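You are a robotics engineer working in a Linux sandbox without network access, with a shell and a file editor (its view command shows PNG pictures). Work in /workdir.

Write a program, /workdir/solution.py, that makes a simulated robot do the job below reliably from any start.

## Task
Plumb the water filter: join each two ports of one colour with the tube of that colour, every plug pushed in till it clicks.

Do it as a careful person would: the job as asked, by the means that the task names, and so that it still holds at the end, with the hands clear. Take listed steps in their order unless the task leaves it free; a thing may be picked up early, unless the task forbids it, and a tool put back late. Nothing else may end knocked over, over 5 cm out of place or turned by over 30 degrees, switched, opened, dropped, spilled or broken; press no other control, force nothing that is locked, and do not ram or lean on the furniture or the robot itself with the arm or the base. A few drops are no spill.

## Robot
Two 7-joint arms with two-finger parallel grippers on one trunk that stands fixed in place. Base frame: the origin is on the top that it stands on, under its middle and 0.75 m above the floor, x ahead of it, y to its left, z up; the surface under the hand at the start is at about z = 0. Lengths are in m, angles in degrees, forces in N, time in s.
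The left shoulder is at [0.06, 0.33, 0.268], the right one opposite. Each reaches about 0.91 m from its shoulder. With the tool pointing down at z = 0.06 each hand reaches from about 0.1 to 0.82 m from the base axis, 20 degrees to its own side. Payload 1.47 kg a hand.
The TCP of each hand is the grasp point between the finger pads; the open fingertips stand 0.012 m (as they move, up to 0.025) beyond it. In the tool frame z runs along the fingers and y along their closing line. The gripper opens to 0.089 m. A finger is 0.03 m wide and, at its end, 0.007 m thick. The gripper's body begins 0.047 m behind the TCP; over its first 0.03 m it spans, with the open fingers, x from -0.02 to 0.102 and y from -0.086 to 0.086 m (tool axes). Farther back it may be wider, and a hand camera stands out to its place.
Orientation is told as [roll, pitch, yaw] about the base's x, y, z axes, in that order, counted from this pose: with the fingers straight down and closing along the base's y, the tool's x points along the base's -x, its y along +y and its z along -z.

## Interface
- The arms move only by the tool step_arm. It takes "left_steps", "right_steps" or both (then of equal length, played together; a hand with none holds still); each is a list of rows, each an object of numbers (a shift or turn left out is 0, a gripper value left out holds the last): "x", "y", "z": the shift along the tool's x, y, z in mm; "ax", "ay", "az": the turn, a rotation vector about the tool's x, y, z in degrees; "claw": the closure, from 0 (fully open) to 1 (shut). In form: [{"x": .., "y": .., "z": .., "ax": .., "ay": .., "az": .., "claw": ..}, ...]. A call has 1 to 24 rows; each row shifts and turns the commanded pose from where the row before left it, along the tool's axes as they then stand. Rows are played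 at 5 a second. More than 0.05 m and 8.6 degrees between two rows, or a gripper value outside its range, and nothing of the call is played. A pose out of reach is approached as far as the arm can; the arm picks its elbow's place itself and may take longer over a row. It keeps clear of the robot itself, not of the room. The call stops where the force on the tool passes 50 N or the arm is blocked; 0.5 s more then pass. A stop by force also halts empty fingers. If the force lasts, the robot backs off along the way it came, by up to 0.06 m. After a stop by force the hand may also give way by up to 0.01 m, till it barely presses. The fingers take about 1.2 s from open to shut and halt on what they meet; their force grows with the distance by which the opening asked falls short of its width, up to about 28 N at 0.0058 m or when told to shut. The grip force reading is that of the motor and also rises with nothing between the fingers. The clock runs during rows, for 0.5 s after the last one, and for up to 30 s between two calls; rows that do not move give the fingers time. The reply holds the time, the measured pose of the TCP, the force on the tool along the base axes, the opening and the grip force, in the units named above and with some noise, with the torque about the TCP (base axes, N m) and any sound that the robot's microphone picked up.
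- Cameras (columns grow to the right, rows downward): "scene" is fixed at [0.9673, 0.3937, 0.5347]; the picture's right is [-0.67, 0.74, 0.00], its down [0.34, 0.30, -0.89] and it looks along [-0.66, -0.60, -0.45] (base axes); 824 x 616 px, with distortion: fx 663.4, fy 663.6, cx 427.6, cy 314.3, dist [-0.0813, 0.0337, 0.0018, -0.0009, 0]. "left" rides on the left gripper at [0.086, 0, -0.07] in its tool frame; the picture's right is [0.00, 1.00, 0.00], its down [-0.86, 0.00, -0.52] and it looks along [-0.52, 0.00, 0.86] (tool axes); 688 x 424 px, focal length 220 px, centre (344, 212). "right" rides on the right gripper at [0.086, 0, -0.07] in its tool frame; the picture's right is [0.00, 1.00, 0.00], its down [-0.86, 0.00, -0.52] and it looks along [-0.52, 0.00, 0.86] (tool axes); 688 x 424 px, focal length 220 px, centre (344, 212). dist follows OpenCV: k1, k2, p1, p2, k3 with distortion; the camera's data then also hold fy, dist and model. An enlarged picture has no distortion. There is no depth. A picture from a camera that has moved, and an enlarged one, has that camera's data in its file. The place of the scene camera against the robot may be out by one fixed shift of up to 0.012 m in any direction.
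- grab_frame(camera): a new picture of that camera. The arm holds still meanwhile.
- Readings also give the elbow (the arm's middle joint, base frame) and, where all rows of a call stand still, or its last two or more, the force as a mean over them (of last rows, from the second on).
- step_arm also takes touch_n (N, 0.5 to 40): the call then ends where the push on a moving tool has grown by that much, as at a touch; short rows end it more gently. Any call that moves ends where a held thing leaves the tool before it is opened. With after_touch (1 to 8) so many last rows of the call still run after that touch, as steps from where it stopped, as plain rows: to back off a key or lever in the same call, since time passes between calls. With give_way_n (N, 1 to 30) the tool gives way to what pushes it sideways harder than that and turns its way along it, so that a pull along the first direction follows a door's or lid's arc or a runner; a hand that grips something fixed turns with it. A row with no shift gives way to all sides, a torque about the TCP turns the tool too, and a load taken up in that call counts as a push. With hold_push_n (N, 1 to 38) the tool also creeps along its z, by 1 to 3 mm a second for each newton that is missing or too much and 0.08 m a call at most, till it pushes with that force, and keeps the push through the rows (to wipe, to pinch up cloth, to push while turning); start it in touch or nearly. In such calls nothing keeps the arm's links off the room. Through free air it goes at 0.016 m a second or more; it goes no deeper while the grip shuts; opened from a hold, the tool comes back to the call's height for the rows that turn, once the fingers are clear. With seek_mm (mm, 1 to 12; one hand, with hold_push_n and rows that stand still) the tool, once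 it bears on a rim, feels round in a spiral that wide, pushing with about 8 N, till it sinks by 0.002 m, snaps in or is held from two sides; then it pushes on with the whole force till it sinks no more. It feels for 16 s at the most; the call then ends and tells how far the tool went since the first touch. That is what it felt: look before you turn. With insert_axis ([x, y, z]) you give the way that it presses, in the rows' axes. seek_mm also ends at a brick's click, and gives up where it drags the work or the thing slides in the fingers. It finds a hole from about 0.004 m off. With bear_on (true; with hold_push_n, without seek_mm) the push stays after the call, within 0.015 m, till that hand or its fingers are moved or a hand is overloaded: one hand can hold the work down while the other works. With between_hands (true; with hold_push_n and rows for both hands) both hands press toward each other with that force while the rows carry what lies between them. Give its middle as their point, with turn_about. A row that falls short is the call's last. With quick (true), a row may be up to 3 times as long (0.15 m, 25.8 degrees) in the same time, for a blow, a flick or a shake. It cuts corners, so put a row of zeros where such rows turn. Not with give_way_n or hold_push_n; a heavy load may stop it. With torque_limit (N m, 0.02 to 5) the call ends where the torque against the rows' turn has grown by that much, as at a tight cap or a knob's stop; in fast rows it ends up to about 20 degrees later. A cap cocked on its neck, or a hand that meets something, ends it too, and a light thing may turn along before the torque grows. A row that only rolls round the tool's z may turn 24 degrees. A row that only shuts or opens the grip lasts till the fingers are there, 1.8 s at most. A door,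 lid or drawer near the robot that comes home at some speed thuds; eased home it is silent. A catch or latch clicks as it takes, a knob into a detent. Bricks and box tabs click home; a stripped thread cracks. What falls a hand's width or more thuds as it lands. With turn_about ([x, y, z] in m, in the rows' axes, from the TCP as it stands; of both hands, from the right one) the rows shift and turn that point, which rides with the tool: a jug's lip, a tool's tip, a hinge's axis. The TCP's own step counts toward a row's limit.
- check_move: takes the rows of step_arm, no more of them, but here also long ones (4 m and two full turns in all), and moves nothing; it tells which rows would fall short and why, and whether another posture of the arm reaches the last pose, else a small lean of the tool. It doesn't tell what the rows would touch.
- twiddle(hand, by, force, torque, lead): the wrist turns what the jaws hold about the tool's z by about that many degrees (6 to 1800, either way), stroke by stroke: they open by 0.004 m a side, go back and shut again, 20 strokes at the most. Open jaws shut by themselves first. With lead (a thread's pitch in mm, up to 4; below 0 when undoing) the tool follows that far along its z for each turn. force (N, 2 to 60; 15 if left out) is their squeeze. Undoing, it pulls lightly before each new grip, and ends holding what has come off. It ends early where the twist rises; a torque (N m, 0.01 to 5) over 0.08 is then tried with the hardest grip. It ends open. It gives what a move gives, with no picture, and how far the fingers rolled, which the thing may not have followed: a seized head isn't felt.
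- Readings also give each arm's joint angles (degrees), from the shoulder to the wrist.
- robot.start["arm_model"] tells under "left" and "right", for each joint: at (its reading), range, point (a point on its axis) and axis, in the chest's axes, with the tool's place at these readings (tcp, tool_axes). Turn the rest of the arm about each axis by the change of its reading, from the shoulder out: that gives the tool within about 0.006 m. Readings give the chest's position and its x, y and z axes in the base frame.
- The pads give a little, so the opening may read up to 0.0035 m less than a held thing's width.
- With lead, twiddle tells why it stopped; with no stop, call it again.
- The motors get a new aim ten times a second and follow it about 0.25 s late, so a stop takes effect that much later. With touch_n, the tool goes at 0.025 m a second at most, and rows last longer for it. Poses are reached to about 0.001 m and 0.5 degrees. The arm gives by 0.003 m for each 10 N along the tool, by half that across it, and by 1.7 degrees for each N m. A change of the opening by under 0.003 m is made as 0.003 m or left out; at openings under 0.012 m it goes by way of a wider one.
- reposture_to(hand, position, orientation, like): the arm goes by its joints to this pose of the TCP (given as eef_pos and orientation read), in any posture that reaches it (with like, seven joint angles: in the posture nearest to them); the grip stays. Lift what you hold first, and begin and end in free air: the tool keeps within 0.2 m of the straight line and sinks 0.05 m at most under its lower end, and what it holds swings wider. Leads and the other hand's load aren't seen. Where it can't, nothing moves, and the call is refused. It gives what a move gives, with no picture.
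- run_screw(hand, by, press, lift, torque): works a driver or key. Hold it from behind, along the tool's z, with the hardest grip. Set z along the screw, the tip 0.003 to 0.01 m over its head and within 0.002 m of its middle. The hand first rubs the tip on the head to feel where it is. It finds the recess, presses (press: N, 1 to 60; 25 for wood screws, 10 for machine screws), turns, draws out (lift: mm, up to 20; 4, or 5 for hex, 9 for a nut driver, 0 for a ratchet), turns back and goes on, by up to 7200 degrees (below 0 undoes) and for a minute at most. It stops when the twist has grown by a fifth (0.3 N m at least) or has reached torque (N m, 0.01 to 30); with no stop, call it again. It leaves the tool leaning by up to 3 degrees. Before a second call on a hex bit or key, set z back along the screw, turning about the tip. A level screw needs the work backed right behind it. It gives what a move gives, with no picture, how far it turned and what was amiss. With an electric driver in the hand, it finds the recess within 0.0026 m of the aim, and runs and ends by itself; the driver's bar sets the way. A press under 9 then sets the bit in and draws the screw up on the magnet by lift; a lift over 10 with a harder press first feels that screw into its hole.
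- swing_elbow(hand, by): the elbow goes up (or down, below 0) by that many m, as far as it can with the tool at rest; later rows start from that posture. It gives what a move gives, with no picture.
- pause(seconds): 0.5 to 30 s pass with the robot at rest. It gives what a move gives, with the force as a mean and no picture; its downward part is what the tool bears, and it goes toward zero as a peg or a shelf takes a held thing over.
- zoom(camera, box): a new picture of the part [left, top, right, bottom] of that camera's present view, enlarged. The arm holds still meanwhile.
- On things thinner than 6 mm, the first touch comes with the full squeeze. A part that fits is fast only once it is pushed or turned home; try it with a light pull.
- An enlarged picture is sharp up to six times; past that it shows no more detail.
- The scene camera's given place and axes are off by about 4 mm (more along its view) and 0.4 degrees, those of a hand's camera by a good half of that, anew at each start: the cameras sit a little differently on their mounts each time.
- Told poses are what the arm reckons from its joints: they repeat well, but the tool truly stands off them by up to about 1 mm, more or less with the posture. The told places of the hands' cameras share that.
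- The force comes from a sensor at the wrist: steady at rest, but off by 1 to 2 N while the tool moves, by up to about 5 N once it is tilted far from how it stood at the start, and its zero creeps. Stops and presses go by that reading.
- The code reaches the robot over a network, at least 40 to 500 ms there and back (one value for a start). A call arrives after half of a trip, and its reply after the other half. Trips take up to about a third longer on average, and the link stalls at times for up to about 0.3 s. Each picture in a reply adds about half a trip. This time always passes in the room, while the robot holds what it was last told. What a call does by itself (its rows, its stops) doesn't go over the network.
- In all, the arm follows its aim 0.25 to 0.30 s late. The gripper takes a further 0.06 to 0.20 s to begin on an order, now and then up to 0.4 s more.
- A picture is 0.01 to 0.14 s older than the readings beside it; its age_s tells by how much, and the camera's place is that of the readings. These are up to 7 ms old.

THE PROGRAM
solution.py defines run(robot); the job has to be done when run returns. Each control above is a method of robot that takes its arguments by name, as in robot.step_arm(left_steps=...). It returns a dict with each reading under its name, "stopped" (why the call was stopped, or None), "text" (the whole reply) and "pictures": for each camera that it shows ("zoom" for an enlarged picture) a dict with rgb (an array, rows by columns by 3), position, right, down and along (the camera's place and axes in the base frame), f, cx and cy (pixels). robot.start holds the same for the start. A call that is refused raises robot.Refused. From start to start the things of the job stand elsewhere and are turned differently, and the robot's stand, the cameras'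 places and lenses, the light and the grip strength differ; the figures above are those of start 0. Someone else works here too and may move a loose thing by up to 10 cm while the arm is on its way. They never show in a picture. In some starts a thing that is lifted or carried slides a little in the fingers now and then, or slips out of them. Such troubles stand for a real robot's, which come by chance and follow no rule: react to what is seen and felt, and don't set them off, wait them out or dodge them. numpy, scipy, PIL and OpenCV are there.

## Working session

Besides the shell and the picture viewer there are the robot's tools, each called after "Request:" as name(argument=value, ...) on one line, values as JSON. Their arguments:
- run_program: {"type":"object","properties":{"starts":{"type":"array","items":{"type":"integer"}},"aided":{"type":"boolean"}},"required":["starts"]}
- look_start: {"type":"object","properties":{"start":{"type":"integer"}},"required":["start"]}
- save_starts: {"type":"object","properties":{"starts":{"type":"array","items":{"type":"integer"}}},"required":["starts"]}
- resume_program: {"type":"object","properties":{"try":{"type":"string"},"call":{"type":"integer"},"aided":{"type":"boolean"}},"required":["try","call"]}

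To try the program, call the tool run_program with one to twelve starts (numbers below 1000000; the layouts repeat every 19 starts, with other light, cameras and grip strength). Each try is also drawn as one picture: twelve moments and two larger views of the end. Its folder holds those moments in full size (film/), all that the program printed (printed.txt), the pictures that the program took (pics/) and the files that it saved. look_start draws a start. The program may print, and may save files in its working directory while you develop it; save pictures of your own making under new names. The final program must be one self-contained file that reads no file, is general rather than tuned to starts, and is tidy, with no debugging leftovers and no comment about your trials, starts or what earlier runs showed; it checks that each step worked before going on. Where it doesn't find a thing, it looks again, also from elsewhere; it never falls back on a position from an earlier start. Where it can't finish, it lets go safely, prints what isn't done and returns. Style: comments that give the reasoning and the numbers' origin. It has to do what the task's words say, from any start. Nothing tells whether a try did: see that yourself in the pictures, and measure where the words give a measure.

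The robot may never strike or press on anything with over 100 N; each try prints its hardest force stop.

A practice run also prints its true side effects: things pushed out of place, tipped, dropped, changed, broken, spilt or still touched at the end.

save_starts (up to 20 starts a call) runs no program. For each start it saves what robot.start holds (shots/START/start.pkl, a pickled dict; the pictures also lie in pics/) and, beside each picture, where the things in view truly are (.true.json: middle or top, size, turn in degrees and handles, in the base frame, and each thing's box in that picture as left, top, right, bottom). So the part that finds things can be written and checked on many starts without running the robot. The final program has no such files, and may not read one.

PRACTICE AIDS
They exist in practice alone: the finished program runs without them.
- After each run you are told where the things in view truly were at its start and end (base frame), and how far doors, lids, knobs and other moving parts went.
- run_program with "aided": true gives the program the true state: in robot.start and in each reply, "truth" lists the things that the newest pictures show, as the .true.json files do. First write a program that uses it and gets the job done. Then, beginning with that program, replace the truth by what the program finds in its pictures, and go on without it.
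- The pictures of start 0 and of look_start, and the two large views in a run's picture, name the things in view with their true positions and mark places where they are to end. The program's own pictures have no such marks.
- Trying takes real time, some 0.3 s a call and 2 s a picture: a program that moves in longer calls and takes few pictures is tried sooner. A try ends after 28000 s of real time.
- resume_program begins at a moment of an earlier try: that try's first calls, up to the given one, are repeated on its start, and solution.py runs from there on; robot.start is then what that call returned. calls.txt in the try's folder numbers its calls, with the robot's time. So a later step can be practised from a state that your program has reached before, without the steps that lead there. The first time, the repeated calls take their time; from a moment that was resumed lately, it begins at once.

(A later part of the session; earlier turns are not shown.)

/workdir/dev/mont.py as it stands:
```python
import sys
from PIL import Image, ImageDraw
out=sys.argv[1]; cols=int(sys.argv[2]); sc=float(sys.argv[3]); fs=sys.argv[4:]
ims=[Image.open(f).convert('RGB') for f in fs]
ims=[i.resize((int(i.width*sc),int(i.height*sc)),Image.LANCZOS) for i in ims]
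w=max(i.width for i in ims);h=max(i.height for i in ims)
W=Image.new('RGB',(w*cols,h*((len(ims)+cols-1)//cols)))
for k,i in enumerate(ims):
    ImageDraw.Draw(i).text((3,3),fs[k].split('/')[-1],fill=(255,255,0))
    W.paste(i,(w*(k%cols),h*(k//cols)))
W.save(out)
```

```bash
cd /workdir; sed -n 270,445p dev/q4_job.py
```

```text
                if self.covers(arm, point, HIGH_REACH + 0.03):
                    cost = shared + 0.3 * abs(out - 0.085) + (0.2 if rank else 2.0) * (not self.direct(point, port))
                    cost += crowding(obstacles, footprint((out, along))) + 0.3 * crowding(obstacles, footprint((out, beside)))
                    cost += sum(price for other, price in overlap.items() if other.lies_in(low, high, out - 0.03, out + 0.2))
                    options.append((cost, (out, along)))
        return min(options)

    def hand_is_clear(self, position, angle, lean):
        points = position + HAND @ tool_axes(angle, lean).T
        out, along = self.filter.local(points)
        low = ((out < 0.004) & (points[:, 2] < 0.086)) | ((out < -0.026) & (points[:, 2] < 0.24))
        return not ((low & (np.abs(along) < 0.39)) | (along > self.wall - 0.015)).any()

    def grasp_pose(self, plug, angle):
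        """Square to the plug, or turned and leaning up to 9 degrees off if the hand clears the filter only so."""
        square = LEAN + np.clip(-plug.pitch, -20, 15)
        for share in np.linspace(0, 1, 5):
            turned = angle - share * np.clip(wrap(angle - self.filter.angle), -9, 9)
            lean = square + share * max(LEAN + 9 - square, 0)
            pose = plug.middle + plug.back * GRIP_BACK - tool_axes(turned, lean)[:, 2] * (FINGERTIP - 0.006), turned, lean
            if self.hand_is_clear(*pose):
                break
        return pose

    def close_looks(self, plug, angle):
        above = plug.middle * [1, 1, 0] + heading(angle) * 0.012 + UP * 0.1
        return [(above + heading(angle + 90) * side, angle, 8.0) for side in (-0.022, 0.022)]

    def stem_pose(self, plug, angle):
        """Upright over the stem, with the fingers' rear edges 2 mm before the plug's body."""
        return (plug.middle - plug.back * (BODY / 2 + 0.017)) * [1, 1, 0] + UP * (FINGERTIP + 0.001), angle, 0.0

    def approach(self, arm, plug, turn, pose_for):
        """The hand's angle for taking the plug, `turn` degrees from the plug's own; None if it can't."""
        bearing = arm.bearing(plug.middle)
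        angle = bearing + wrap(plug.angle + turn - bearing)
        poses = self.close_looks(plug, angle) + [pose_for(plug, angle)]
        if abs(angle - bearing) < 160 and all(self.hand_is_clear(*pose) for pose in poses) and arm.reaches(*poses):
            return angle
        return None

    # Handling

    def close_views(self, arm, plug, angle):
        views = []
        arm.grip(OPEN_GAP)
        for pose in self.close_looks(plug, angle):
            arm.move(pose)
            views.append(arm.look(CLOSE_BOX))
        return views

    def inspect(self, arm, plug, angle):
        views, best = self.close_views(arm, plug, angle), None
        for height in np.arange(REST_Z, 0.04, 0.006):
            plan = self.table_plan(views, height, plug.middle - 0.07, plug.middle + 0.07)
            for other in find_plugs(plan, plug.colour):
                other.score -= 4 * np.linalg.norm((other.tip - plug.tip)[:2]) + abs(wrap(other.angle - plug.angle)) / 300
                if best is None or other.score > best.score:
                    best = other
        if best is None or best.score < 0.5 or np.linalg.norm((best.middle - plug.middle)[:2]) > 0.03:
            raise Retry("the plug is no longer where it was seen")
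        fitted = fit_plug(views, best, self.filter)
        fitted.score = best.score  #dev
        log("   close", self.tell(fitted), "z", fitted.middle[2] * 1000, "pitch", fitted.pitch, "seen", fitted.seen * 100,
            "clutter", 100 * clutter(self.table_plan(views, REST_Z, plug.middle - 0.07, plug.middle + 0.07), fitted))
        return fitted

    def reach_down(self, arm, pose):
        """Lowers the open fingers to the pose, by feel from above the joined plugs; gives how far short they stopped."""
        above = max(0.08 - pose[0][2], 0.02)
        arm.move((pose[0] + UP * above, *pose[1:]), within=0.001)
        touched = arm.feel(pose[0] - UP * 0.0015 - arm.aim, 0.004, 3.0)
        log("   down", touched, (arm.position - pose[0]) * 1000, "z", arm.position[2] * 1000, arm.force)
        return arm.position[2] - pose[0][2]

    def lift(self, arm, z):
        """Backs a little away from the filter first: a lying stem can be under its front edge."""
        away = self.filter.out * np.clip(0.06 - self.filter.local(arm.aim)[0], 0, 0.02)
        arm.move(arm.shifted(away + UP * 0.002), ((arm.aim + away) * [1, 1, 0] + UP * z, arm.angle, arm.lean), step=0.02)

    def check_hold(self, arm):
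        if not self.held_gap[0] < arm.read("finger_gap") < self.held_gap[1]:
            log("   gap", arm.read("finger_gap") * 1000)
            raise Retry("the fingers do not hold what they should")

    def grasp(self, arm, plug, pose):
        if self.reach_down(arm, pose) > 0.0035 + 0.015 * abs(np.sin(np.radians(pose[2]))):
            raise Retry("a finger came down on something")
        arm.grip(0.0)
        middle, back = arm.axes.T @ (plug.middle - arm.position), arm.axes.T @ plug.back
        self.held_gap = PLUG_GAP
        self.held = plug.colour, middle * [1, 0, 1], back * [1, 0, 1] / np.linalg.norm(back[[0, 2]])
        log("   gap", arm.read("finger_gap") * 1000, "held", middle * 1000, arm.force)

    def pick(self, arm, plug, angle):
        seen = self.inspect(arm, plug, angle)
        pose = self.grasp_pose(seen, angle + wrap(seen.angle - plug.angle))
        if pose[2] > LEAN + 2: log("   leaning", pose[2], "turned", wrap(pose[1] - seen.angle))  #dev
        self.grasp(arm, seen, pose)
        self.check_hold(arm)
        self.lift(arm, LOW_Z)
        self.check_hold(arm)

    def carry(self, arm, spot):
        """Takes a loose tube, hanging from one plug, over the others; ends low over the spot."""
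        def high(point):
            offset = (point - arm.shoulder) * [1, 1, 0]
            return arm.shoulder * [1, 1, 0] + offset * min(HIGH_REACH / np.linalg.norm(offset), 1) + UP * HIGH_Z

        unit = self.filter
        start, over = np.maximum(unit.flat(arm.aim), (0.06, -np.inf)), unit.place(*spot, 0.0) - unit.out * 0.04
        caught = arm.feel(high(unit.place(*start, 0.0)) - arm.aim, 0.02, 10.0)
        log("   high", arm.force, arm.read("finger_gap") * 1000)
        if "held thing left" in self.state["text"]:
            raise Retry("the tube slipped from the fingers")
        if caught:
            self.lay_down(arm, start, arm.angle - unit.angle)
            raise Retry("the tube is caught on something")
        self.check_hold(arm)
        arm.glide(high(over), unit.angle, LEAN)
        self.check_hold(arm)
        arm.glide(over + UP * 0.23, unit.angle, LEAN, step=0.015)
        arm.glide(unit.place(*spot, LOW_Z), unit.angle, LEAN, step=0.02)
        self.check_hold(arm)

    def lay_down(self, arm, spot, skew=0.0):
        point, angle = self.filter.place(*spot, 0.0), self.filter.angle + skew
        arm.move((point + UP * LOW_Z, angle, LEAN), (point + UP * 0.075, angle, LEAN), step=0.02)
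        arm.feel(-UP * 0.05, 0.004, 3.0)
        log("   laid z", arm.position[2] * 1000)
        arm.grip(OPEN_GAP)

    def held_plug(self, arm):
        colour, middle, back = self.held
        back = arm.axes @ back
        return Plug(colour, arm.position + arm.axes @ middle, angle_of(back), np.degrees(np.arcsin(back[2])))

    def measure_held(self, arm, on_face=False):
        view, plug = arm.look(HELD_BOX), self.held_plug(arm)
        shift, match = find_tip(view, plug)
        if match < 0.6 or np.linalg.norm(shift) > 0.004:
            log("   tip match", match * 100, shift * 1000)
            raise Retry("the plug has slid in the fingers")
        if on_face:
            shift = view.on_plane(view.project(plug.tip + shift), self.filter.middle, self.filter.out) - plug.tip
        self.held = plug.colour, self.held[1] + arm.axes.T @ shift, self.held[2]
        log("   in hand", self.held[1] * 1000, "tip moved", shift * 1000, "match", int(match * 100), "gap", arm.read("finger_gap") * 1000)

    def facing(self, port, distance):
        """The hand's pose that has the held plug square to the port, its tip `distance` from the face."""
        _, middle, back = self.held
        lean = float(np.clip(np.degrees(np.arctan2(-back[2], back[0])), 0, 30))
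        tip = tool_axes(self.filter.angle, lean) @ (middle - back * (BODY / 2 + STEM))
        return self.filter.port(port) + UP * 0.0007 + self.filter.out * distance - tip, self.filter.angle, lean

    def steady(self, arm, port):
        along = port_along(port)
        if abs(along) < 0.18:
            return
        spot = self.filter.place(-0.02, np.clip(along - 0.25 * np.sign(along), -0.06, 0.03), TOP_Z + 0.03)
        arm.move((spot + UP * 0.18 + self.filter.out * 0.04, self.filter.angle, 0.0), (spot, self.filter.angle, 0.0))
        rest = arm.force[2]
        if not arm.feel(-UP * 0.03, 0.003, 3.0):
            raise Retry("the filter's top was not felt")
        force = arm.force[2] - rest
        for _ in range(5):
            if force > 18:
                break
            force = arm.lean_on(-UP * min((22 - force) / 4000, 0.004))[2] - rest
        log("   steady z", arm.position[2] * 1000, "force", force, "elbow", arm.read("elbow") * 1000)

    def depth(self, arm):
        """How far the held plug's tip is behind the filter's face."""
        return -self.filter.local(self.held_plug(arm).tip)[0]

    def push(self, arm, port, snapped=False):
```

```bash
cd /workdir; cat dev/q1_see.py
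```

```text
from functools import lru_cache
from itertools import permutations

import cv2
import numpy as np
from scipy.optimize import least_squares, linear_sum_assignment
from scipy.spatial import cKDTree
from scipy.spatial.transform import Rotation

UP = np.array([0.0, 0.0, 1.0])
PORTS = 12
PORT_PITCH = 0.058
PORT_Z, TOP_Z = 0.041, 0.081
DISC_R = 0.017
FULL_GAP = 0.0889
WOOD = np.array([0.425, 0.333, 0.242], np.float32)
HUES = {"red": (-22, 8.5), "orange": (8.5, 28.5), "yellow": (28.5, 70), "green": (85, 175), "blue": (203, 243),
        "purple": (250, 310)}
COLOURS = list(HUES)
WHITE = len(COLOURS)
STEM, STEM_R = 0.015, 0.00315
BODY, BODY_R = 0.028, 0.007
COLLAR, COLLAR_R = 0.006, 0.0045
TUBE_R = 0.0028
REST_Z = 0.0068
ARC_Z = 0.034


def heading(angle):
    """Level unit vector, `angle` degrees from the base's x."""
    angle = np.radians(angle)
    return np.stack([np.cos(angle), np.sin(angle), np.zeros_like(angle)], -1)


def angle_of(v):
    return float(np.degrees(np.arctan2(v[1], v[0])))


def wrap(angle):
    return (angle + 180.0) % 360.0 - 180.0


def ramp(x, low, high):
    return np.clip((x - low) / (high - low), 0, 1)


def disc(size):
    return cv2.getStructuringElement(cv2.MORPH_ELLIPSE, (size, size))


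def tool_axes(angle, lean):
    """Fingers down, the camera's side towards `angle`, the wrist leaning that way by `lean`."""
    return Rotation.from_euler("yz", [lean, angle], degrees=True).as_matrix() @ np.diag([1.0, -1.0, -1.0])


def saturation(rgb):
    top = rgb.max(-1)
    return (top - rgb.min(-1)) / (top + 12.0)


def wood_balance(rgb):
    pixels = cv2.blur(rgb, (5, 5))[::5, ::5].reshape(-1, 3).astype(np.float32)
    red, green, blue = pixels.T
    brown = pixels[(red > 30) & (red > 1.1 * green) & (green > 1.15 * blue)]
    return WOOD / np.median(brown / brown.sum(1, keepdims=True), 0) if len(brown) > 200 else np.ones(3, np.float32)


class View:
    def __init__(self, picture, fix=np.zeros(6), balance=None):
        self.picture = picture
        self.rgb = np.asarray(picture["rgb"])
        self.told = np.array([picture["right"], picture["down"], picture["along"]], float).T
        self.focal = np.array([picture["f"], picture.get("fy", picture["f"])], float)
        self.centre = np.array([picture["cx"], picture["cy"]], float) - 0.5
        self.dist = np.array(picture["dist"], float) if "dist" in picture else None
        self.balance = wood_balance(self.rgb) if balance is None else balance
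        self.correct(fix)
        self.labels = self.classify()

    def correct(self, fix):
        self.origin = np.array(self.picture["position"], float) + self.told @ fix[:3]
        self.axes = self.told @ Rotation.from_rotvec(fix[3:]).as_matrix()

    def classify(self):
        rgb = cv2.GaussianBlur(self.rgb.astype(np.float32), (0, 0), 0.8) * self.balance
        sat = saturation(rgb)
        hue = (cv2.cvtColor(rgb / 255, cv2.COLOR_RGB2HSV)[..., 0] + 35) % 360 - 35
        hue -= ramp(sat, 0.45, 0.65) * (rgb.max(-1) - 140) / 30
        tint = (hue - 28.5) * sat
        window = min(2 * int(0.015 * self.focal[0] / self.origin[2]) + 3, 255)

        def contrast(channel):
            return channel / (cv2.medianBlur(np.clip(channel, 0, 255).astype(np.uint8), window) + 8.0)

        not_wood = np.maximum(ramp(tint, -3.3, -5.5) + ramp(tint, 3.5, 6), ramp(contrast(rgb.max(-1)), 1.3, 1.55) * ramp(np.abs(tint), 1, 2))
        vivid = ramp(sat, 0.22, 0.34) * ramp(rgb.max(-1), 10, 20) * not_wood
        layers = [vivid * ramp(hue, low - 2, low + 2) * ramp(hue, high + 2, high - 2) for low, high in HUES.values()]
        layers.append(ramp(contrast(rgb.min(-1)), 1.1, 1.4) * ramp(sat, 0.4, 0.28))
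        return np.stack(layers).astype(np.float32)

    def project(self, points):
        local = (np.asarray(points) - self.origin) @ self.axes
        xy = local[..., :2] / np.maximum(local[..., 2:], 1e-3)
        if self.dist is not None:
            k1, k2, p1, p2, _ = self.dist
            xy = np.clip(xy, -1.2, 1.2)
            x, y = xy[..., 0], xy[..., 1]
            r2 = x * x + y * y
            gain = 1 + k1 * r2 + k2 * r2 * r2
            xy = np.stack([x * gain + 2 * p1 * x * y + p2 * (r2 + 2 * x * x),
                           y * gain + 2 * p2 * x * y + p1 * (r2 + 2 * y * y)], -1)
        return xy * self.focal + self.centre

    def rays(self, pixels):
        xy = (np.asarray(pixels, float) - self.centre) / self.focal
        return np.concatenate([xy, np.ones_like(xy[..., :1])], -1) @ self.axes.T

    def on_plane(self, pixels, point, normal):
        rays = self.rays(pixels)
        return self.origin + rays * (((point - self.origin) @ normal) / (rays @ normal))[..., None]

    def sample(self, points, image=None):
        """Colours at a 2-D array of 3-D points; black outside the picture."""
        px = self.project(points).astype(np.float32)
        image = self.rgb.astype(np.float32) if image is None else image
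        return cv2.remap(image, px[..., 0], px[..., 1], cv2.INTER_LINEAR)


class Plan:
    """The labels of a view, laid out on a level plane."""

    def __init__(self, views, height, low, high, cell=0.001, raised=()):
        self.low, self.cell, self.height = np.array(low[:2]), cell, height
        x, y = np.meshgrid(np.arange(low[0], high[0], cell), np.arange(low[1], high[1], cell), indexing="ij")
        self.points = np.stack([x, y, np.full_like(x, height)], -1)
        self.layers = 0
        for view in views:
            pixels = [view.project(self.points + UP * lift).astype(np.float32) for lift in (0, ARC_Z - height)]
            self.layers += np.stack([cv2.remap(layer, pixels[index in raised], None, cv2.INTER_LINEAR)
                                     for index, layer in enumerate(view.labels)]) / len(views)

    def at(self, layer, points):
        cells = np.rint((points[..., :2] - self.low) / self.cell).astype(int)
        cells = np.clip(cells, 0, np.array(layer.shape) - 1)
        return layer[cells[..., 0], cells[..., 1]]

    def mean(self, layer, middles, angles, offsets):
        """A layer's mean over a pattern of offsets, for the pattern laid at each middle and at each angle."""
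        offsets = offsets[:, :1, None] * heading(angles) + offsets[:, 1:, None] * heading(angles + 90)
        return sum(self.at(layer, middles[:, None] + offset) for offset in offsets) / len(offsets)

    def solid(self):
        """Each colour's cells, without the fringes (under 4 mm wide) that pictures have along edges, and without
        lone specks smaller than a plug's body, such as the grain of the wood gives in deep shadow."""
        masks = []
        for layer in self.layers[:WHITE]:
            mask = cv2.morphologyEx((layer > 0.4).astype(np.uint8), cv2.MORPH_OPEN, disc(4))
            groups = cv2.connectedComponents(cv2.dilate(mask, disc(15)))[1]
            masks.append(mask * (np.bincount(groups.ravel(), mask.ravel()) > 380)[groups])
        return masks


class Plug:
    def __init__(self, colour, middle, angle, pitch=0.0, score=0.0):
        self.colour, self.middle, self.angle, self.pitch, self.score = colour, np.array(middle), angle, pitch, score

    @property
    def back(self):
        return heading(self.angle) * np.cos(np.radians(self.pitch)) + UP * np.sin(np.radians(self.pitch))

    @property
    def tip(self):
        return self.middle - self.back * (BODY / 2 + STEM)


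def spots(along, across):
    return np.array([(a, b) for a in along for b in across]) / 1000


def find_plugs(plan, colour):
    paint, white = plan.layers[colour], plan.layers[WHITE]
    thick = cv2.GaussianBlur(paint, (0, 0), 0.004 / plan.cell)
    middles = plan.points[::2, ::2][thick[::2, ::2] > 0.5]
    if not len(middles):
        return []
    paint, white = (cv2.GaussianBlur(layer, (0, 0), 1.0) for layer in (paint, white))
    angles = np.arange(-180, 180, 5.0)

    def mean(layer, offsets):
        return plan.mean(layer, middles, angles, offsets)

    body = mean(paint, spots((-12, -6, 0, 6, 12), (-5, 0, 5)))
    beside = mean(paint, np.r_[spots((-10, 0, 10), (-11, 11)), spots((-19, 25), (-6.5, 6.5))])
    tube = mean(paint, spots((19, 26, 33), (0,)))
    stem = mean(white, spots((-19, -22, -25), (0,))) - mean(white, np.r_[spots((-22,), (-7, 7)), spots((-35,), (0,))])
    score = 0.55 * body - 0.2 * beside + 0.15 * tube + 0.3 * np.maximum(stem, 0)
    plugs = []
    while len(plugs) < 4 and score.max() > 0.5:
        index, turn = np.unravel_index(score.argmax(), score.shape)
        plug = Plug(colour, middles[index], angles[turn], score=float(score.max()))
        plugs.append(plug)
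        tips = middles[:, None] - heading(angles) * (BODY / 2 + STEM / 2)
        score[np.linalg.norm(tips - plug.middle + plug.back * (BODY / 2 + STEM / 2), axis=-1) < 0.009] = 0
        offset = middles - plug.middle
        score[(np.abs(offset @ plug.back) < 0.024) & (np.abs(offset @ heading(plug.angle + 90)) < 0.006)] = 0
    return plugs


def clutter(plan, plug):
    """The share of the ground under the two open fingers that tubes and plugs take up."""
    offsets = spots(range(-10, 21, 3), (-19, -16.5, -14, -11.5, 11.5, 14, 16.5, 19))
    return float(plan.mean(plan.layers[:WHITE].sum(0), plug.middle[None], np.array([plug.angle]), offsets)[0, 0])


def stem_clutter(plan, plug):
    """The same for fingers that take the plug by its stem; other stems count too."""
    offsets = spots(range(-47, -16, 3), (-14, -11, -8, 8, 11, 14))
    return float(plan.mean(plan.layers.sum(0), plug.middle[None], np.array([plug.angle]), offsets)[0, 0])


def find_stretch(plan, colour, near, avoid=()):
    """A straight piece of the tube with room for the fingers, as close to `near` as may be."""
    paint = plan.layers[colour]
    middles = plan.points[::2, ::2][paint[::2, ::2] > 0.7]
    if not len(middles):
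        return None
    angles = np.arange(-90, 90, 7.5)
    line = plan.mean(paint, middles, angles, spots((-12, -6, 0, 6, 12), (-1.5, 1.5)))
    beside = plan.mean(plan.layers[:WHITE].sum(0), middles, angles, spots(range(-16, 17, 4), (-15, -11, -7, 7, 11, 15)))
    score = line - 5 * beside - 2 * np.linalg.norm((middles - near)[:, :2], axis=1)[:, None]
    for point in avoid:
        score[np.linalg.norm((middles - point)[:, :2], axis=1) < 0.015] -= 0.15
    index, turn = np.unravel_index(score.argmax(), score.shape)
    return Plug(colour, middles[index], angles[turn], score=float(score.max()))


def crossings(masks, where):
    """Pairs of colours (upper, lower): the upper one fills a gap between two pieces of the lower."""
    pairs = set()
    for lower, mask in enumerate(masks):
        count, pieces = cv2.connectedComponents(mask)
        gaps = where & (sum(cv2.dilate((pieces == i).astype(np.uint8), disc(21)) for i in range(1, count)) > 1)
        pairs |= {(upper, lower) for upper in range(WHITE) if upper != lower and masks[upper][gaps].sum() > 25}
    return pairs


def coverage(view, plug, part, pixels, soft):
    start, end, radius = part
    side = heading(plug.angle + 90)
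    ring = radius * heading(np.arange(0.0, 360, 22.5))[:, :2] @ np.array([side, np.cross(plug.back, side)])
    corners = view.project(np.concatenate([plug.middle + plug.back * station + ring for station in (start, end)]))
    hull = corners[cv2.convexHull(corners.astype(np.float32), returnPoints=False)[:, 0]]
    edges = np.roll(hull, -1, 0) - hull
    normals = edges[:, ::-1] * [1, -1] / np.linalg.norm(edges, axis=1, keepdims=True)
    return ramp(((hull * normals).sum(1) - pixels @ normals.T).min(1), -soft, soft)


PARTS = ((-BODY / 2 - STEM, -BODY / 2, STEM_R), (-BODY / 2, BODY / 2, BODY_R),
         (BODY / 2, BODY / 2 + COLLAR, COLLAR_R), (BODY / 2, BODY / 2 + 0.03, TUBE_R))


def fit_plug(views, guess, unit):
    def prior(plug):
        lowest = min(plug.tip[2] - STEM_R, plug.middle[2] - BODY / 2 * abs(plug.back[2]) - BODY_R + 0.001)
        return [plug.pitch / 15, min(lowest, 0) / 0.0003]

    def build(p):
        return Plug(guess.colour, guess.middle + p[:3] / 1000, guess.angle + p[3], guess.pitch + p[4])

    def residuals(p):
        plug = build(p)
        parts = [prior(plug)]
        for view, pixels, soft, paint, white, weight in samples:
            stem, *rest = (coverage(view, plug, part, pixels, soft) for part in PARTS)
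            painted = np.max(rest, 0)
            parts += [(painted - paint) * weight, (stem * (1 - painted) - white) * weight]
        return np.concatenate(parts)

    p = np.zeros(5)
    for blur in (0.002, 0.001, 0.0005):
        plug, samples = build(p), []
        for view in views:
            scale = view.focal[0] / ((plug.middle - view.origin) @ view.axes[:, 2])
            reach = np.arange(-0.045, 0.045, blur) * scale
            pixels = (view.project(plug.middle) + np.stack(np.meshgrid(reach, reach), -1)).reshape(-1, 2)
            near = np.max([coverage(view, plug, part, pixels, 4 * blur * scale) for part in PARTS[:3]], 0) > 0
            pixels = pixels[near & (pixels > 0).all(1) & (pixels < np.array(view.rgb.shape[1::-1]) - 1).all(1)]
            pixels = pixels[~unit.fills(view, pixels)]
            column, row = np.rint(pixels).astype(int).T
            paint, white = view.labels[guess.colour], view.labels[WHITE]
            known = 1 - np.clip(view.labels[:WHITE].sum(0) - paint, 0, 1)
            paint, white, known = (cv2.GaussianBlur(layer, (0, 0), blur * scale * 0.7)[row, column]
                                   for layer in (paint, white, known))
            samples.append((view, np.rint(pixels), 1.3 * blur * scale, paint, white, known * blur / 0.001))
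        p = least_squares(residuals, p, diff_step=None, x_scale=[1, 1, 1, 3, 3], ftol=1e-3, xtol=1e-3, max_nfev=25).x
    plug = build(p)
    matches = []
    for view, pixels, soft, paint, white, weight in samples:
        stem, body = (coverage(view, plug, part, pixels, soft) for part in PARTS[:2])
        matches.append([body @ paint / (body.sum() + 1), (stem * (1 - body)) @ white / (stem @ (1 - body) + 1)])
    plug.seen = np.min(matches, 0)
    return plug


def find_tip(view, plug):
    """Shift of the stem's tip, across the line of sight, from where `plug` has it; and how well it matched."""
    depth = (plug.tip - view.origin) @ view.axes[:, 2]
    scale = view.focal[0] / depth
    half, search = int(0.008 * scale), int(0.009 * scale)
    centre = np.rint(view.project(plug.tip)).astype(int)
    steps = np.arange(-half, half + 1)
    pixels = (centre + np.stack(np.meshgrid(steps, steps), -1)).reshape(-1, 2)
    band = coverage(view, plug, PARTS[0], pixels, 0.0016 * scale)
    front = (pixels - centre) @ (view.project(plug.tip) - view.project(plug.middle)) > 0
    inside, outside = (band > 0.5) & (band < 1) & front, (band < 0.5) & (band > 0) & front
    kernel = (inside / inside.sum() - outside / outside.sum()).reshape(len(steps), -1).astype(np.float32)
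    white = cv2.morphologyEx(view.labels[WHITE], cv2.MORPH_OPEN, disc(int(0.002 * scale) | 1))
    patch = cv2.getRectSubPix(white, (2 * (half + search) + 1,) * 2, tuple(map(float, centre)))
    _, match, _, corner = cv2.minMaxLoc(cv2.matchTemplate(patch, kernel, cv2.TM_CCORR))
    return view.axes[:, :2] @ (np.array(corner) - search) / scale, match


class Filter:
    def __init__(self, x, y, angle, z=PORT_Z):
        self.middle, self.angle = np.array([x, y, z]), angle
        self.out, self.along = heading(angle), heading(angle + 90)

    def port(self, index):
        return self.middle + (np.asarray(index)[..., None] - (PORTS - 1) / 2) * PORT_PITCH * self.along

    def place(self, out, along, z):
        return (self.middle + out * self.out + along * self.along) * [1, 1, 0] + z * UP

    def local(self, point):
        return (point - self.middle) @ self.out, (point - self.middle) @ self.along

    def flat(self, points):
        return np.stack(self.local(points), -1)

    def fills(self, view, pixels):
        """Which of the pixels have the filter, or the 2 mm before its foot, on their line of sight."""
        out, along = self.local(np.array([view.on_plane(pixels, UP * z, UP) for z in (0.0, TOP_Z)]))
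        return ((out < 0.002) & (np.abs(along) < 0.36)).any(0)


def match_filter(views, colours=None):
    plans = [Plan([view], PORT_Z, (0.0, -0.8), (0.7, 0.8), 0.002) for view in views]
    layers = np.max([plan.layers[:WHITE] for plan in plans], 0)
    layers = np.array([cv2.GaussianBlur(layer, (0, 0), 3) for layer in layers])
    anything = layers.sum(0)
    middles = plans[0].points[75:250:2, 225:575:2]
    best = 0.0, None
    for angle in np.arange(-30, 30.1, 1.0):
        row = Filter(0, 0, angle)
        score = sum(plans[0].at(anything if colours is None else layers[colours[i]], middles + row.port(i))
                    - 0.5 * plans[0].at(anything, middles + row.port(i + 0.5)) for i in range(PORTS)) / PORTS
        if score.max() > best[0]:
            best = score.max(), Filter(*middles[np.unravel_index(score.argmax(), score.shape)][:2], angle)
    return best[1] if best[0] > 0.3 else None


def disc_colours(view, unit):
    ring = 0.011 * heading(np.arange(0.0, 360, 30))[:, :2] @ np.array([unit.along, UP])
    points = unit.port(np.arange(PORTS))[:, None] + ring
    return np.array([view.sample(points, layer).mean(1) for layer in view.labels[:WHITE]]).T


def read_colours(views, unit):
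    votes = sum(disc_colours(view, unit) for view in views)
    _, slots = linear_sum_assignment(-np.repeat(votes, 2, axis=1))
    return slots // 2


def disc_centre(view, guess, along):
    """Pixel of the centre of the disc that lies within 20 mm of `guess` on the face, else None."""
    cell, half = 0.0005, 90
    steps = np.arange(-half, half + 1) * cell
    patch = view.sample(guess + steps[None, :, None] * along + steps[:, None, None] * UP)
    sat = cv2.GaussianBlur(saturation(patch), (0, 0), 1.0)
    radius = DISC_R / cell
    r = np.hypot(*np.mgrid[-44:45, -44:45])
    inside, outside = (r > radius - 9) & (r < radius - 2), (r > radius + 2) & (r < radius + 9)
    kernel = (inside / inside.sum() - outside / outside.sum()).astype(np.float32)
    response = cv2.matchTemplate(sat, kernel, cv2.TM_CCORR)
    _, contrast, _, corner = cv2.minMaxLoc(response)
    if contrast < 0.15:
        return None
    centre = np.array(corner) + 44.0
    turn = np.linspace(0, 2 * np.pi, 72, endpoint=False)
    spokes = np.stack([np.cos(turn), np.sin(turn)], -1)
    radii = radius + np.arange(-8, 8.01, 0.25)
    grid = (centre + spokes[:, None] * radii[:, None]).astype(np.float32)
    colours = cv2.remap(patch, grid[..., 0], grid[..., 1], cv2.INTER_LINEAR)
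    inner, outer = colours[:, :10].mean(1), colours[:, -10:].mean(1)
    clear = (saturation(inner) - saturation(outer) > 0.6 * contrast) & (outer.min(-1) > 1.5 * inner.min(-1) + 8)
    if clear.sum() < 30:
        return None
    step = outer - inner
    share = np.einsum("srk,sk->sr", colours - inner[:, None], step) / ((step ** 2).sum(-1)[:, None] + 1e-6)
    edge = radii[0] + 0.25 * (np.clip(1 - share, 0, 1).sum(1) - 0.5)
    terms = np.c_[spokes, np.ones(len(spokes))][clear]
    fit = least_squares(lambda p: terms @ p - edge[clear], [0, 0, radius], loss="cauchy", f_scale=0.4)
    good = np.abs(fit.fun) < 1.0
    if good.sum() < 30 or np.linalg.norm(spokes[clear][good].mean(0)) > 0.55 or abs(fit.x[2] - radius) > 3:
        return None
    shift = (centre + fit.x[:2] - half) * cell
    return view.project(guess + shift[0] * along + shift[1] * UP)


def see_ports(view, unit, colours):
    """{port index: pixel} of the discs that this view shows clearly, in their own colours."""
    seen = {}
    shares = disc_colours(view, unit)
    for index in range(PORTS):
        place = unit.port(index)
        ray = view.origin - place
        if shares[index, colours[index]] > 0.25 and ray @ unit.out > 0.35 * np.linalg.norm(ray):
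            pixel = disc_centre(view, place, unit.along)
            if pixel is not None:
                seen[index] = pixel
    return seen


def disc_errors(view, unit, seen):
    """How far, in mm across the line of sight, each seen disc is from where `unit` has it."""
    places = unit.port(list(seen))
    depth = (places - view.origin) @ view.axes[:, 2]
    return ((view.project(places) - list(seen.values())) / view.focal * depth[:, None]).ravel() * 1000


def plug_in_port(view, unit, port, colour):
    """How much of a plug's rear shows in its colour where it stands when home. Were the port empty, these lines of
    sight would end on the white face under the disc. Of each row the best counts, for the body's faces glint."""
    offsets = spots((18, 22, 26, 30), (-4, 0, 4)).reshape(4, 3, 2) @ np.array([unit.out, unit.along])
    return view.sample(unit.port(port) + offsets, view.labels[colour]).max(1).mean()
```

```bash
cd /workdir; cat dev/q2_arm.py dev/q3_plan.py dev/q9_dev.py dev/x1.py; ls runs/019_start6/pics | tail -40
```

```text
class Blocked(Exception):
    """A move ended short of its goal."""


class Arm:
    def __init__(self, rig, name):
        self.rig, self.robot, self.state, self.name = rig, rig.robot, rig.state, name
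        robot = rig.robot
        self.side = 1 if name == "left" else -1
        model = robot.start["arm_model"][name]
        self.shoulder = np.array(model["point"][0], float) + robot.start["chest position"]
        self.fix, self.balance = np.zeros(6), None
        self.senses = np.sign([model["axis"][0][2], model["axis"][6][2]])
        self.angle = self.bearing(self.position) + self.senses[1] * self.read("joint angles")[6]
        self.adopt_measured_pose()

    def read(self, key):
        return np.array(self.state[f"{self.name}_{key}"], float)

    @property
    def position(self):
        return self.read("eef_pos")

    @property
    def axes(self):
        turn = Rotation.from_euler("xyz", self.read("orientation"), degrees=True)
        return turn.as_matrix() @ np.diag([-1.0, 1.0, -1.0])

    def bearing(self, point):
        return angle_of(point - self.shoulder)

    def adopt_measured_pose(self):
        self.aim, self.aim_axes = self.position, self.axes
        self.angle += wrap(angle_of(self.aim_axes[:, 0]) - self.angle)
        self.lean = float(np.degrees(np.arcsin(-self.aim_axes[2, 0])))

    def rows(self, path, step=0.048, turn=8.0):
        """Rows that take the commanded pose through the waypoints (position, angle, lean)."""
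        rows, last, point, axes = [], np.r_[self.aim, self.angle, self.lean], self.aim, self.aim_axes
        for waypoint in path:
            goal = np.hstack(waypoint)
            count = np.ceil(max(np.linalg.norm((goal - last)[:3]) / step, np.linalg.norm((goal - last)[3:]) / turn))
            for pose in np.linspace(last, goal, max(int(count), 1) + 1)[1:]:
                shift = axes.T @ (pose[:3] - point) * 1000
                spin = Rotation.from_matrix(axes.T @ tool_axes(*pose[3:])).as_rotvec(degrees=True)
                rows.append(dict(zip(("x", "y", "z", "ax", "ay", "az"), map(float, [*shift, *spin]))))
                point, axes = pose[:3], tool_axes(*pose[3:])
            last = goal
        return rows

    def plan(self, path, step=0.048):
        rows = self.rows(path, step)
        self.aim, self.angle, self.lean = path[-1]
        self.aim_axes = tool_axes(self.angle, self.lean)
        return rows

    def reaches(self, *path):
        reply = self.robot.check_move(**{f"{self.name}_steps": self.rows(path, 0.2, 45.0)})
        return "short" not in reply["text"]

    @property
    def force(self):
        return self.read("mean force" if f"{self.name}_mean force" in self.state else "ft_force")

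    def move(self, *path, step=0.048, within=0.006):
        self.rig.move({self: path}, step, within)

    def set_upright(self):
        """Over many moves the elbow wanders sideways and back, where it would meet the window. This brings it
        back over the line from the shoulder to the hand: the third and fifth joints at 0."""
        joints, bearing = self.read("joint angles"), self.bearing(self.position)
        log("   posture", self.name, joints, self.read("elbow") * 1000)  #dev
        if abs(joints[2]) > 25:
            first, last = self.senses * (bearing, self.angle - bearing)
            self.rig.call("reposture_to", hand=self.name, position=self.position.tolist(),
                          orientation=self.read("orientation").tolist(), like=[first, 0, 0, joints[3], 0, 90, last])
            self.rig.adopt_measured_poses()
            log("   upright", self.name, self.read("joint angles"), self.read("elbow") * 1000, self.state["stopped"])  #dev

    def glide(self, position, angle, lean, step=0.03):
        """A straight move that starts and ends softly, so that a hanging tube hardly swings."""
        start, goal = np.r_[self.aim, self.angle, self.lean], np.r_[position, angle, lean]
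        count = int(np.pi / 2 * max(np.linalg.norm((goal - start)[:3]) / step, abs(goal[3] - start[3]) / 6)) + 2
        poses = start + (goal - start) * (1 - np.cos(np.linspace(0, np.pi, count + 1)[1:, None])) / 2
        self.move(*[(pose[:3], pose[3], pose[4]) for pose in poses])

    def shifted(self, shift):
        return self.aim + shift, self.angle, self.lean

    def feel(self, shift, step, force):
        """A guarded straight move; True if it ended at a touch."""
        return not self.rig.play({self: self.plan([self.shifted(shift)], step)}, touch_n=force)

    def lean_on(self, shift):
        """A small step while in contact; gives the force on the tool once it stands still."""
        if not self.rig.play({self: self.plan([self.shifted(shift)]) + [{}, {}]}) and not self.rig.false_alarm():
            raise Blocked(self.state["stopped"])
        return self.force

    def grip(self, gap):
        for _ in range(2):
            if self.rig.play({self: [{"claw": float(1 - gap / FULL_GAP)}]}):
                break

    def look(self, box=None):
        if box is None:
            reply = self.robot.grab_frame(camera=self.name)
        else:
            reply = self.robot.zoom(camera=self.name, box=list(box))
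        return View(next(iter(reply["pictures"].values())), self.fix, self.balance)


class Rig:
    """Both arms and their latest readings."""

    def __init__(self, robot):
        self.robot, self.state = robot, dict(robot.start)
        self.arms = [Arm(self, name) for name in ("left", "right")]

    def call(self, control, **arguments):
        reply = getattr(self.robot, control)(**arguments)
        self.state.clear()
        self.state.update(reply)
        for arm in self.arms: arm.back = min(getattr(arm, "back", 9), arm.read("elbow")[0])  #dev

    def adopt_measured_poses(self):
        for arm in self.arms:
            arm.adopt_measured_pose()

    def play(self, rows, **options):
        """Plays each arm's rows, 24 to a call; False if a call was stopped."""
        count = max(map(len, rows.values()))
        for first in range(0, count, 24):
            steps = {f"{arm.name}_steps": (own + [{}] * count)[first:min(first + 24, count)] for arm, own in rows.items()}
            self.call("step_arm", **steps, **options)
            if self.state["stopped"]:
                if "changed by" not in self.state["stopped"]: log("   STOP", self.state["stopped"], [(a.name, a.position * 1000, a.force) for a in rows])
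                self.adopt_measured_poses()
                return False
        return True

    def false_alarm(self):
        """Whether the last stop was for a thing that left open fingers, which had only been touching it."""
        return any(f"({arm.name} hand): the held thing left" in self.state["stopped"] and arm.read("finger_gap") > 0.018
                   for arm in self.arms)

    def move(self, paths, step=0.048, within=0.006):
        """Moves through free air. Rows are relative, so a tenth of a degree in the reckoned axes grows into mm over
        a long way: each move is therefore reckoned from the measured end of the last, and repeated if it is off."""
        for _ in range(3):
            if not self.play({arm: arm.plan(path, step) + [{}] for arm, path in paths.items()}):
                if self.false_alarm():
                    continue
                raise Blocked(self.state["stopped"])
            short = [arm for arm in paths if np.linalg.norm(arm.position - arm.aim) > 0.006]
            if short:
                log("   short", [(arm.name, np.round((arm.position - arm.aim) * 1000), arm.force) for arm in short])
                if any(np.linalg.norm(arm.force) > 6 for arm in short):
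                    raise Blocked("something is in the way")
                self.play({arm: [{}, {}] for arm in short})
            for arm in paths:
                if np.linalg.norm(arm.position - arm.aim) > 0.006:
                    arm.adopt_measured_pose()
                arm.aim = arm.position
            paths = {arm: path[-1:] for arm, path in paths.items() if np.linalg.norm(arm.position - path[-1][0]) > within}
            if not paths:
                return
            if within < 0.002: log("   off", [(arm.position - path[-1][0]) * 1000 for arm, path in paths.items()])  #dev
        if any(np.linalg.norm(arm.position - path[-1][0]) > 0.006 for arm, path in paths.items()):
            raise Blocked("the pose is out of reach")


TRAIL = 0.072
LANDINGS = ((0.05, 0.1), (0.056, 0.115), (0.042, 0.085), (0.068, 0.13), (0.034, 0.07), (0.078, 0.145), (0.085, 0.162))
NOWHERE = np.array([[9.0, 9.0]])


def port_along(port):
    return (port - (PORTS - 1) / 2) * PORT_PITCH


def arc(port, mate):
    """Points (out, along) of a joined tube. Tubes of 0.33 m stand out 0.135 m in a pointed arch between ports
    four apart and 0.175 m in a square U between neighbours."""
    half = abs(port_along(mate) - port_along(port)) / 2
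    depth = np.sqrt(max(0.141 ** 2 - (0.85 * half) ** 2, 0.05 ** 2))
    out = (BODY + COLLAR + depth) * np.sin(np.linspace(0, np.pi / 2, 60))
    width = half * np.sqrt(1 - ramp(out - BODY - COLLAR, 0, depth) ** (2 * PORT_PITCH / half))
    return np.concatenate([np.c_[out, port_along((port + mate) / 2) + side * width] for side in (-1, 1)])


def footprint(spot, skew=0.0):
    """Points (out, along) on the axis of a plug that lies at `spot`, over the width of the fingers."""
    return np.array(spot) + np.array([[-0.012], [0.005], [0.022]]) * heading(skew)[:2]


def crowding(obstacles, points):
    """0 where the fingers have room at these points (they are 0.03 m out at an arc's height), 1 where they have none."""
    return float(ramp(obstacles.query(points)[0].min(), 0.045, 0.02))


def landing(port, mate, obstacles):
    """(crowding, (out, along)) of the best place for a tube's second plug to wait while its first is in `port`.
    The farther from that port, the more it turns away. Its tip first comes down 0.03 m farther out."""
    way, options = np.sign(mate - port), []
    for out, aside in LANDINGS:
        spot = max(out, 0.06), port_along(port) + way * aside
        points = np.r_[footprint((out, spot[1]), -way * (aside - 0.055) * 550), [[spot[0] + 0.03, spot[1]]]]
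        options.append((crowding(obstacles, points) + 0.01 * len(options), spot))
    return min(options)


class Tube:
    """One tube as a survey shows it."""

    def __init__(self, colour, ports, joined):
        self.colour, self.ports = colour, ports
        self.open = [port for port in ports if port not in joined]
        self.plugs, self.cells, self.under = [], np.empty((0, 2)), set()

    def mate(self, port):
        return sum(self.ports) - port

    def port_for(self, plug):
        """The plug on the left of the U goes to the left port, so that the tube ends without a twist."""
        return self.open[-1] if plug.side > 0 else self.open[0]

    def lies_in(self, low, high, near=-np.inf, far=0.18):
        """Whether more than a few mm of it (8 cells of 2 x 2 mm) lie in that box."""
        return ((self.cells > (near, low)) & (self.cells < (far, high))).all(1).sum() > 8

    def blocks(self, tube, zone):
        return self is not tube and (self in tube.under or self.lies_in(*zone))


def best_order(tubes, handicap):
    """[(tube, its first port, its zone)] for the loose tubes, such that few have to be moved aside (0.25 each)
    and each second plug can wait clear of the tubes joined before it (up to 1 where it can't).
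    The zone is the stretch along the filter that has to be free for it."""
    loose = [tube for tube in tubes if len(tube.open) == 2 and len(tube.cells)]

    @lru_cache(None)
    def option(tube, port, done):
        cost, spot = landing(port, tube.mate(port), cKDTree(np.concatenate([NOWHERE] + [arc(*other.ports) for other in done])))
        ends = *map(port_along, tube.ports), spot[1]
        zone = min(ends) - 0.028, max(ends) + 0.028
        return cost + handicap[port], zone, frozenset(other for other in loose if other.blocks(tube, zone)) - done

    best = np.inf, []
    for order in permutations(loose):
        total, steps, done, moved = 0.0, [], frozenset(tube for tube in tubes if len(tube.open) < 2), set()
        for tube in order:
            options = {port: option(tube, port, done) for port in tube.ports}
            cost, port = min((cost + 0.25 * len(blockers - moved), port) for port, (cost, _, blockers) in options.items())
            total += cost * (1.1 - 0.02 * len(steps))
            steps.append((tube, port, options[port][1]))
            done, moved = done | {tube}, moved | options[port][2]
        if total < best[0]:
            best = total, steps
    return best[1]


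class Counter:
    def __init__(self, robot):
        self.r, self.calls, self.start, self.Refused = robot, 0, robot.start, robot.Refused
    def __getattr__(self, name):
        f = getattr(self.r, name)
        def g(**k):
            self.calls += 1
            return f(**k)
        return g
_run = run
def run(robot):
    import sys, io, traceback
    np.set_printoptions(precision=1, suppress=True, linewidth=200)
    real = sys.stdout
    with open("log.txt", "w") as f:
        sys.stdout = f
        try:
            _run(Counter(robot))
        except Exception:
            traceback.print_exc(file=f)
        finally:
            sys.stdout = real
    lines = open("log.txt").read().split("\n")
    print("\n".join([l[:90] for l in lines if l.startswith("!!")][:6] + [l[:150] for l in lines[-3:]]))
def run(robot):
    job = Job(robot); job.prepare()
    for k in range(2):
        job.survey()
        for a in job.arms:
            robot.swing_elbow(hand=a.name, by=-0.15); job.rig.call("pause", seconds=0.5); job.rig.adopt_measured_poses()
            log("swung", a.read("joint angles"), a.read("elbow")*1000)
            break
    job.survey()
    t = min(job.tubes, key=lambda t: -min([p.clutter for p in t.plugs], default=0))
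    job.next_tube()
    for k in range(2):
        t = job.tubes[t.colour]
        try: log(job.uncross(t))
        except (Retry, Blocked) as e: log("!!", e)
        job.withdraw(); job.survey(); job.next_tube()
053_zoom.json
053_zoom.png
054_zoom.json
054_zoom.png
058_zoom.json
058_zoom.png
059_zoom.json
059_zoom.png
064_zoom.json
064_zoom.png
065_zoom.json
065_zoom.png
069_zoom.json
069_zoom.png
070_zoom.json
070_zoom.png
075_zoom.json
075_zoom.png
077_zoom.json
077_zoom.png
090_zoom.json
090_zoom.png
091_zoom.json
091_zoom.png
093_zoom.json
093_zoom.png
094_zoom.json
094_zoom.png
100_zoom.json
100_zoom.png
102_zoom.json
102_zoom.png
114_zoom.json
114_zoom.png
115_zoom.json
115_zoom.png
117_zoom.json
117_zoom.png
118_zoom.json
118_zoom.png
```

```bash
cd /workdir; ls runs/019_start6/pics/*.png | tail -22 | tr '\n' ' '; echo; ls runs/019_start18/pics/*.png | tail -22 | tr '\n' ' '; cat runs/019_start6/calls.txt | sed -n 58,80p | cut -c1-200; ls runs/019_start6/film
```

```text
runs/019_start6/pics/046_zoom.png runs/019_start6/pics/047_zoom.png runs/019_start6/pics/053_zoom.png runs/019_start6/pics/054_zoom.png runs/019_start6/pics/058_zoom.png runs/019_start6/pics/059_zoom.png runs/019_start6/pics/064_zoom.png runs/019_start6/pics/065_zoom.png runs/019_start6/pics/069_zoom.png runs/019_start6/pics/070_zoom.png runs/019_start6/pics/075_zoom.png runs/019_start6/pics/077_zoom.png runs/019_start6/pics/090_zoom.png runs/019_start6/pics/091_zoom.png runs/019_start6/pics/093_zoom.png runs/019_start6/pics/094_zoom.png runs/019_start6/pics/100_zoom.png runs/019_start6/pics/102_zoom.png runs/019_start6/pics/114_zoom.png runs/019_start6/pics/115_zoom.png runs/019_start6/pics/117_zoom.png runs/019_start6/pics/118_zoom.png 
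runs/019_start18/pics/045_zoom.png runs/019_start18/pics/046_zoom.png runs/019_start18/pics/051_zoom.png runs/019_start18/pics/052_zoom.png runs/019_start18/pics/055_zoom.png runs/019_start18/pics/056_zoom.png runs/019_start18/pics/061_zoom.png runs/019_start18/pics/062_zoom.png runs/019_start18/pics/066_zoom.png runs/019_start18/pics/067_zoom.png runs/019_start18/pics/072_zoom.png runs/019_start18/pics/074_zoom.png runs/019_start18/pics/087_zoom.png runs/019_start18/pics/088_zoom.png runs/019_start18/pics/091_zoom.png runs/019_start18/pics/092_zoom.png runs/019_start18/pics/097_zoom.png runs/019_start18/pics/099_zoom.png runs/019_start18/pics/113_zoom.png runs/019_start18/pics/114_zoom.png runs/019_start18/pics/116_zoom.png runs/019_start18/pics/117_zoom.png 58 87.8 s check_move
59 89.8 s step_arm
60 91.9 s step_arm
61 92.0 s zoom
62 93.3 s step_arm
63 93.4 s zoom
64 95.6 s step_arm
65 96.8 s step_arm
66 100.4 s step_arm
67 101.7 s step_arm
68 103.0 s step_arm
69 104.6 s step_arm
70 106.5 s step_arm
71 107.9 s step_arm
72 110.3 s step_arm
73 110.4 s zoom
74 110.7 s zoom
75 113.4 s step_arm
76 113.5 s zoom
77 113.9 s zoom
78 117.3 s check_move
79 119.3 s step_arm
80 121.5 s step_arm
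00_0s.png
01_8s.png
02_18s.png
03_31s.png
04_45s.png
05_59s.png
06_77s.png
07_90s.png
08_102s.png
09_114s.png
10_130s.png
11_144s.png
```

```bash
cd /workdir; python3 dev/mont.py /tmp/m121.png 2 0.8 runs/019_start6/pics/075_zoom.png runs/019_start6/pics/077_zoom.png runs/019_start6/pics/100_zoom.png runs/019_start6/pics/102_zoom.png runs/019_start18/pics/072_zoom.png runs/019_start18/pics/074_zoom.png runs/019_start18/pics/097_zoom.png runs/019_start18/pics/099_zoom.png; for s in 8 16 17 10; do grep -A6 ">> stem" runs/019_start$s/log.txt | cut -c1-150; done
```

```text
>> stem b d92 s71 a-14 q0.95 right to 85.0 -225.8
   close b d94 s71 a-16 q0.94 z 10.1 pitch 0.7 seen [97.5 87.5] clutter 32.6
   down True [-0.1 -0.2 -0.6] z 24.9 [-0.1  0.4  0.3]
   gap 6.5
   high [-0.3 -0.1 -0.7] 6.5
   laid z 25.8
True
--
>> stem b d84 s-162 a-4 q0.98 left to 85.0 -145.8
   close b d84 s-161 a-6 q0.97 z 6.7 pitch -0.7 seen [97.8 87.4] clutter 0.0
   down True [-0.5 -1.   0.1] z 25.6 [-0.3 -0.1  0.7]
   gap 6.5
   high [-0.3 -0.1 -0.6] 6.5
   laid z 27.7
True
>> stem p d238 s298 a-64 q0.92 left to 85.0 390.0
   close p d237 s290 a-64 q0.91 z 20.6 pitch -6.7 seen [98.5 88. ] clutter 12.2
   down True [ 0.1  0.5 16.3] z 41.8 [-0.4  0.1 -0.1]
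   gap 6.5
   high [-0.1 -0.1 -0.9] 6.5
   laid z 31.2
True
--
>> stem p d84 s466 a-9 q0.99 left to 85.0 430.0
   close p d86 s466 a-11 q0.97 z 6.9 pitch 0.9 seen [96.  69.9] clutter 0.0
   down True [ 0.5 -0.7 -0.3] z 25.2 [-0.1  0.   0.4]
   gap 6.5
   high [ 0.   0.  -0.7] 6.5
   laid z 27.3
True
>> stem p d86 s328 a-11 q0.99 left to 85.0 320.2
   close p d86 s330 a-9 q0.96 z 6.7 pitch 0.1 seen [96.  84.2] clutter 0.0
   down True [ 0.6  0.3 -0.4] z 25.1 [ 1.  -0.3  0.4]
   gap 6.5
   high [ 0.6 -0.5 -0.6] 6.5
   laid z 27.8
True
--
>> stem p d86 s393 a-11 q0.94 left to 85.0 360.1
   close p d87 s394 a-10 q0.95 z 6.9 pitch 0.3 seen [96.4 75.5] clutter 0.0
   down True [-0.3 -0.4 -0.3] z 25.2 [ 0.  -0.3  0.8]
   gap 6.5
   high [ 0.1  0.1 -1. ] 6.5
   laid z 31.1
True
```

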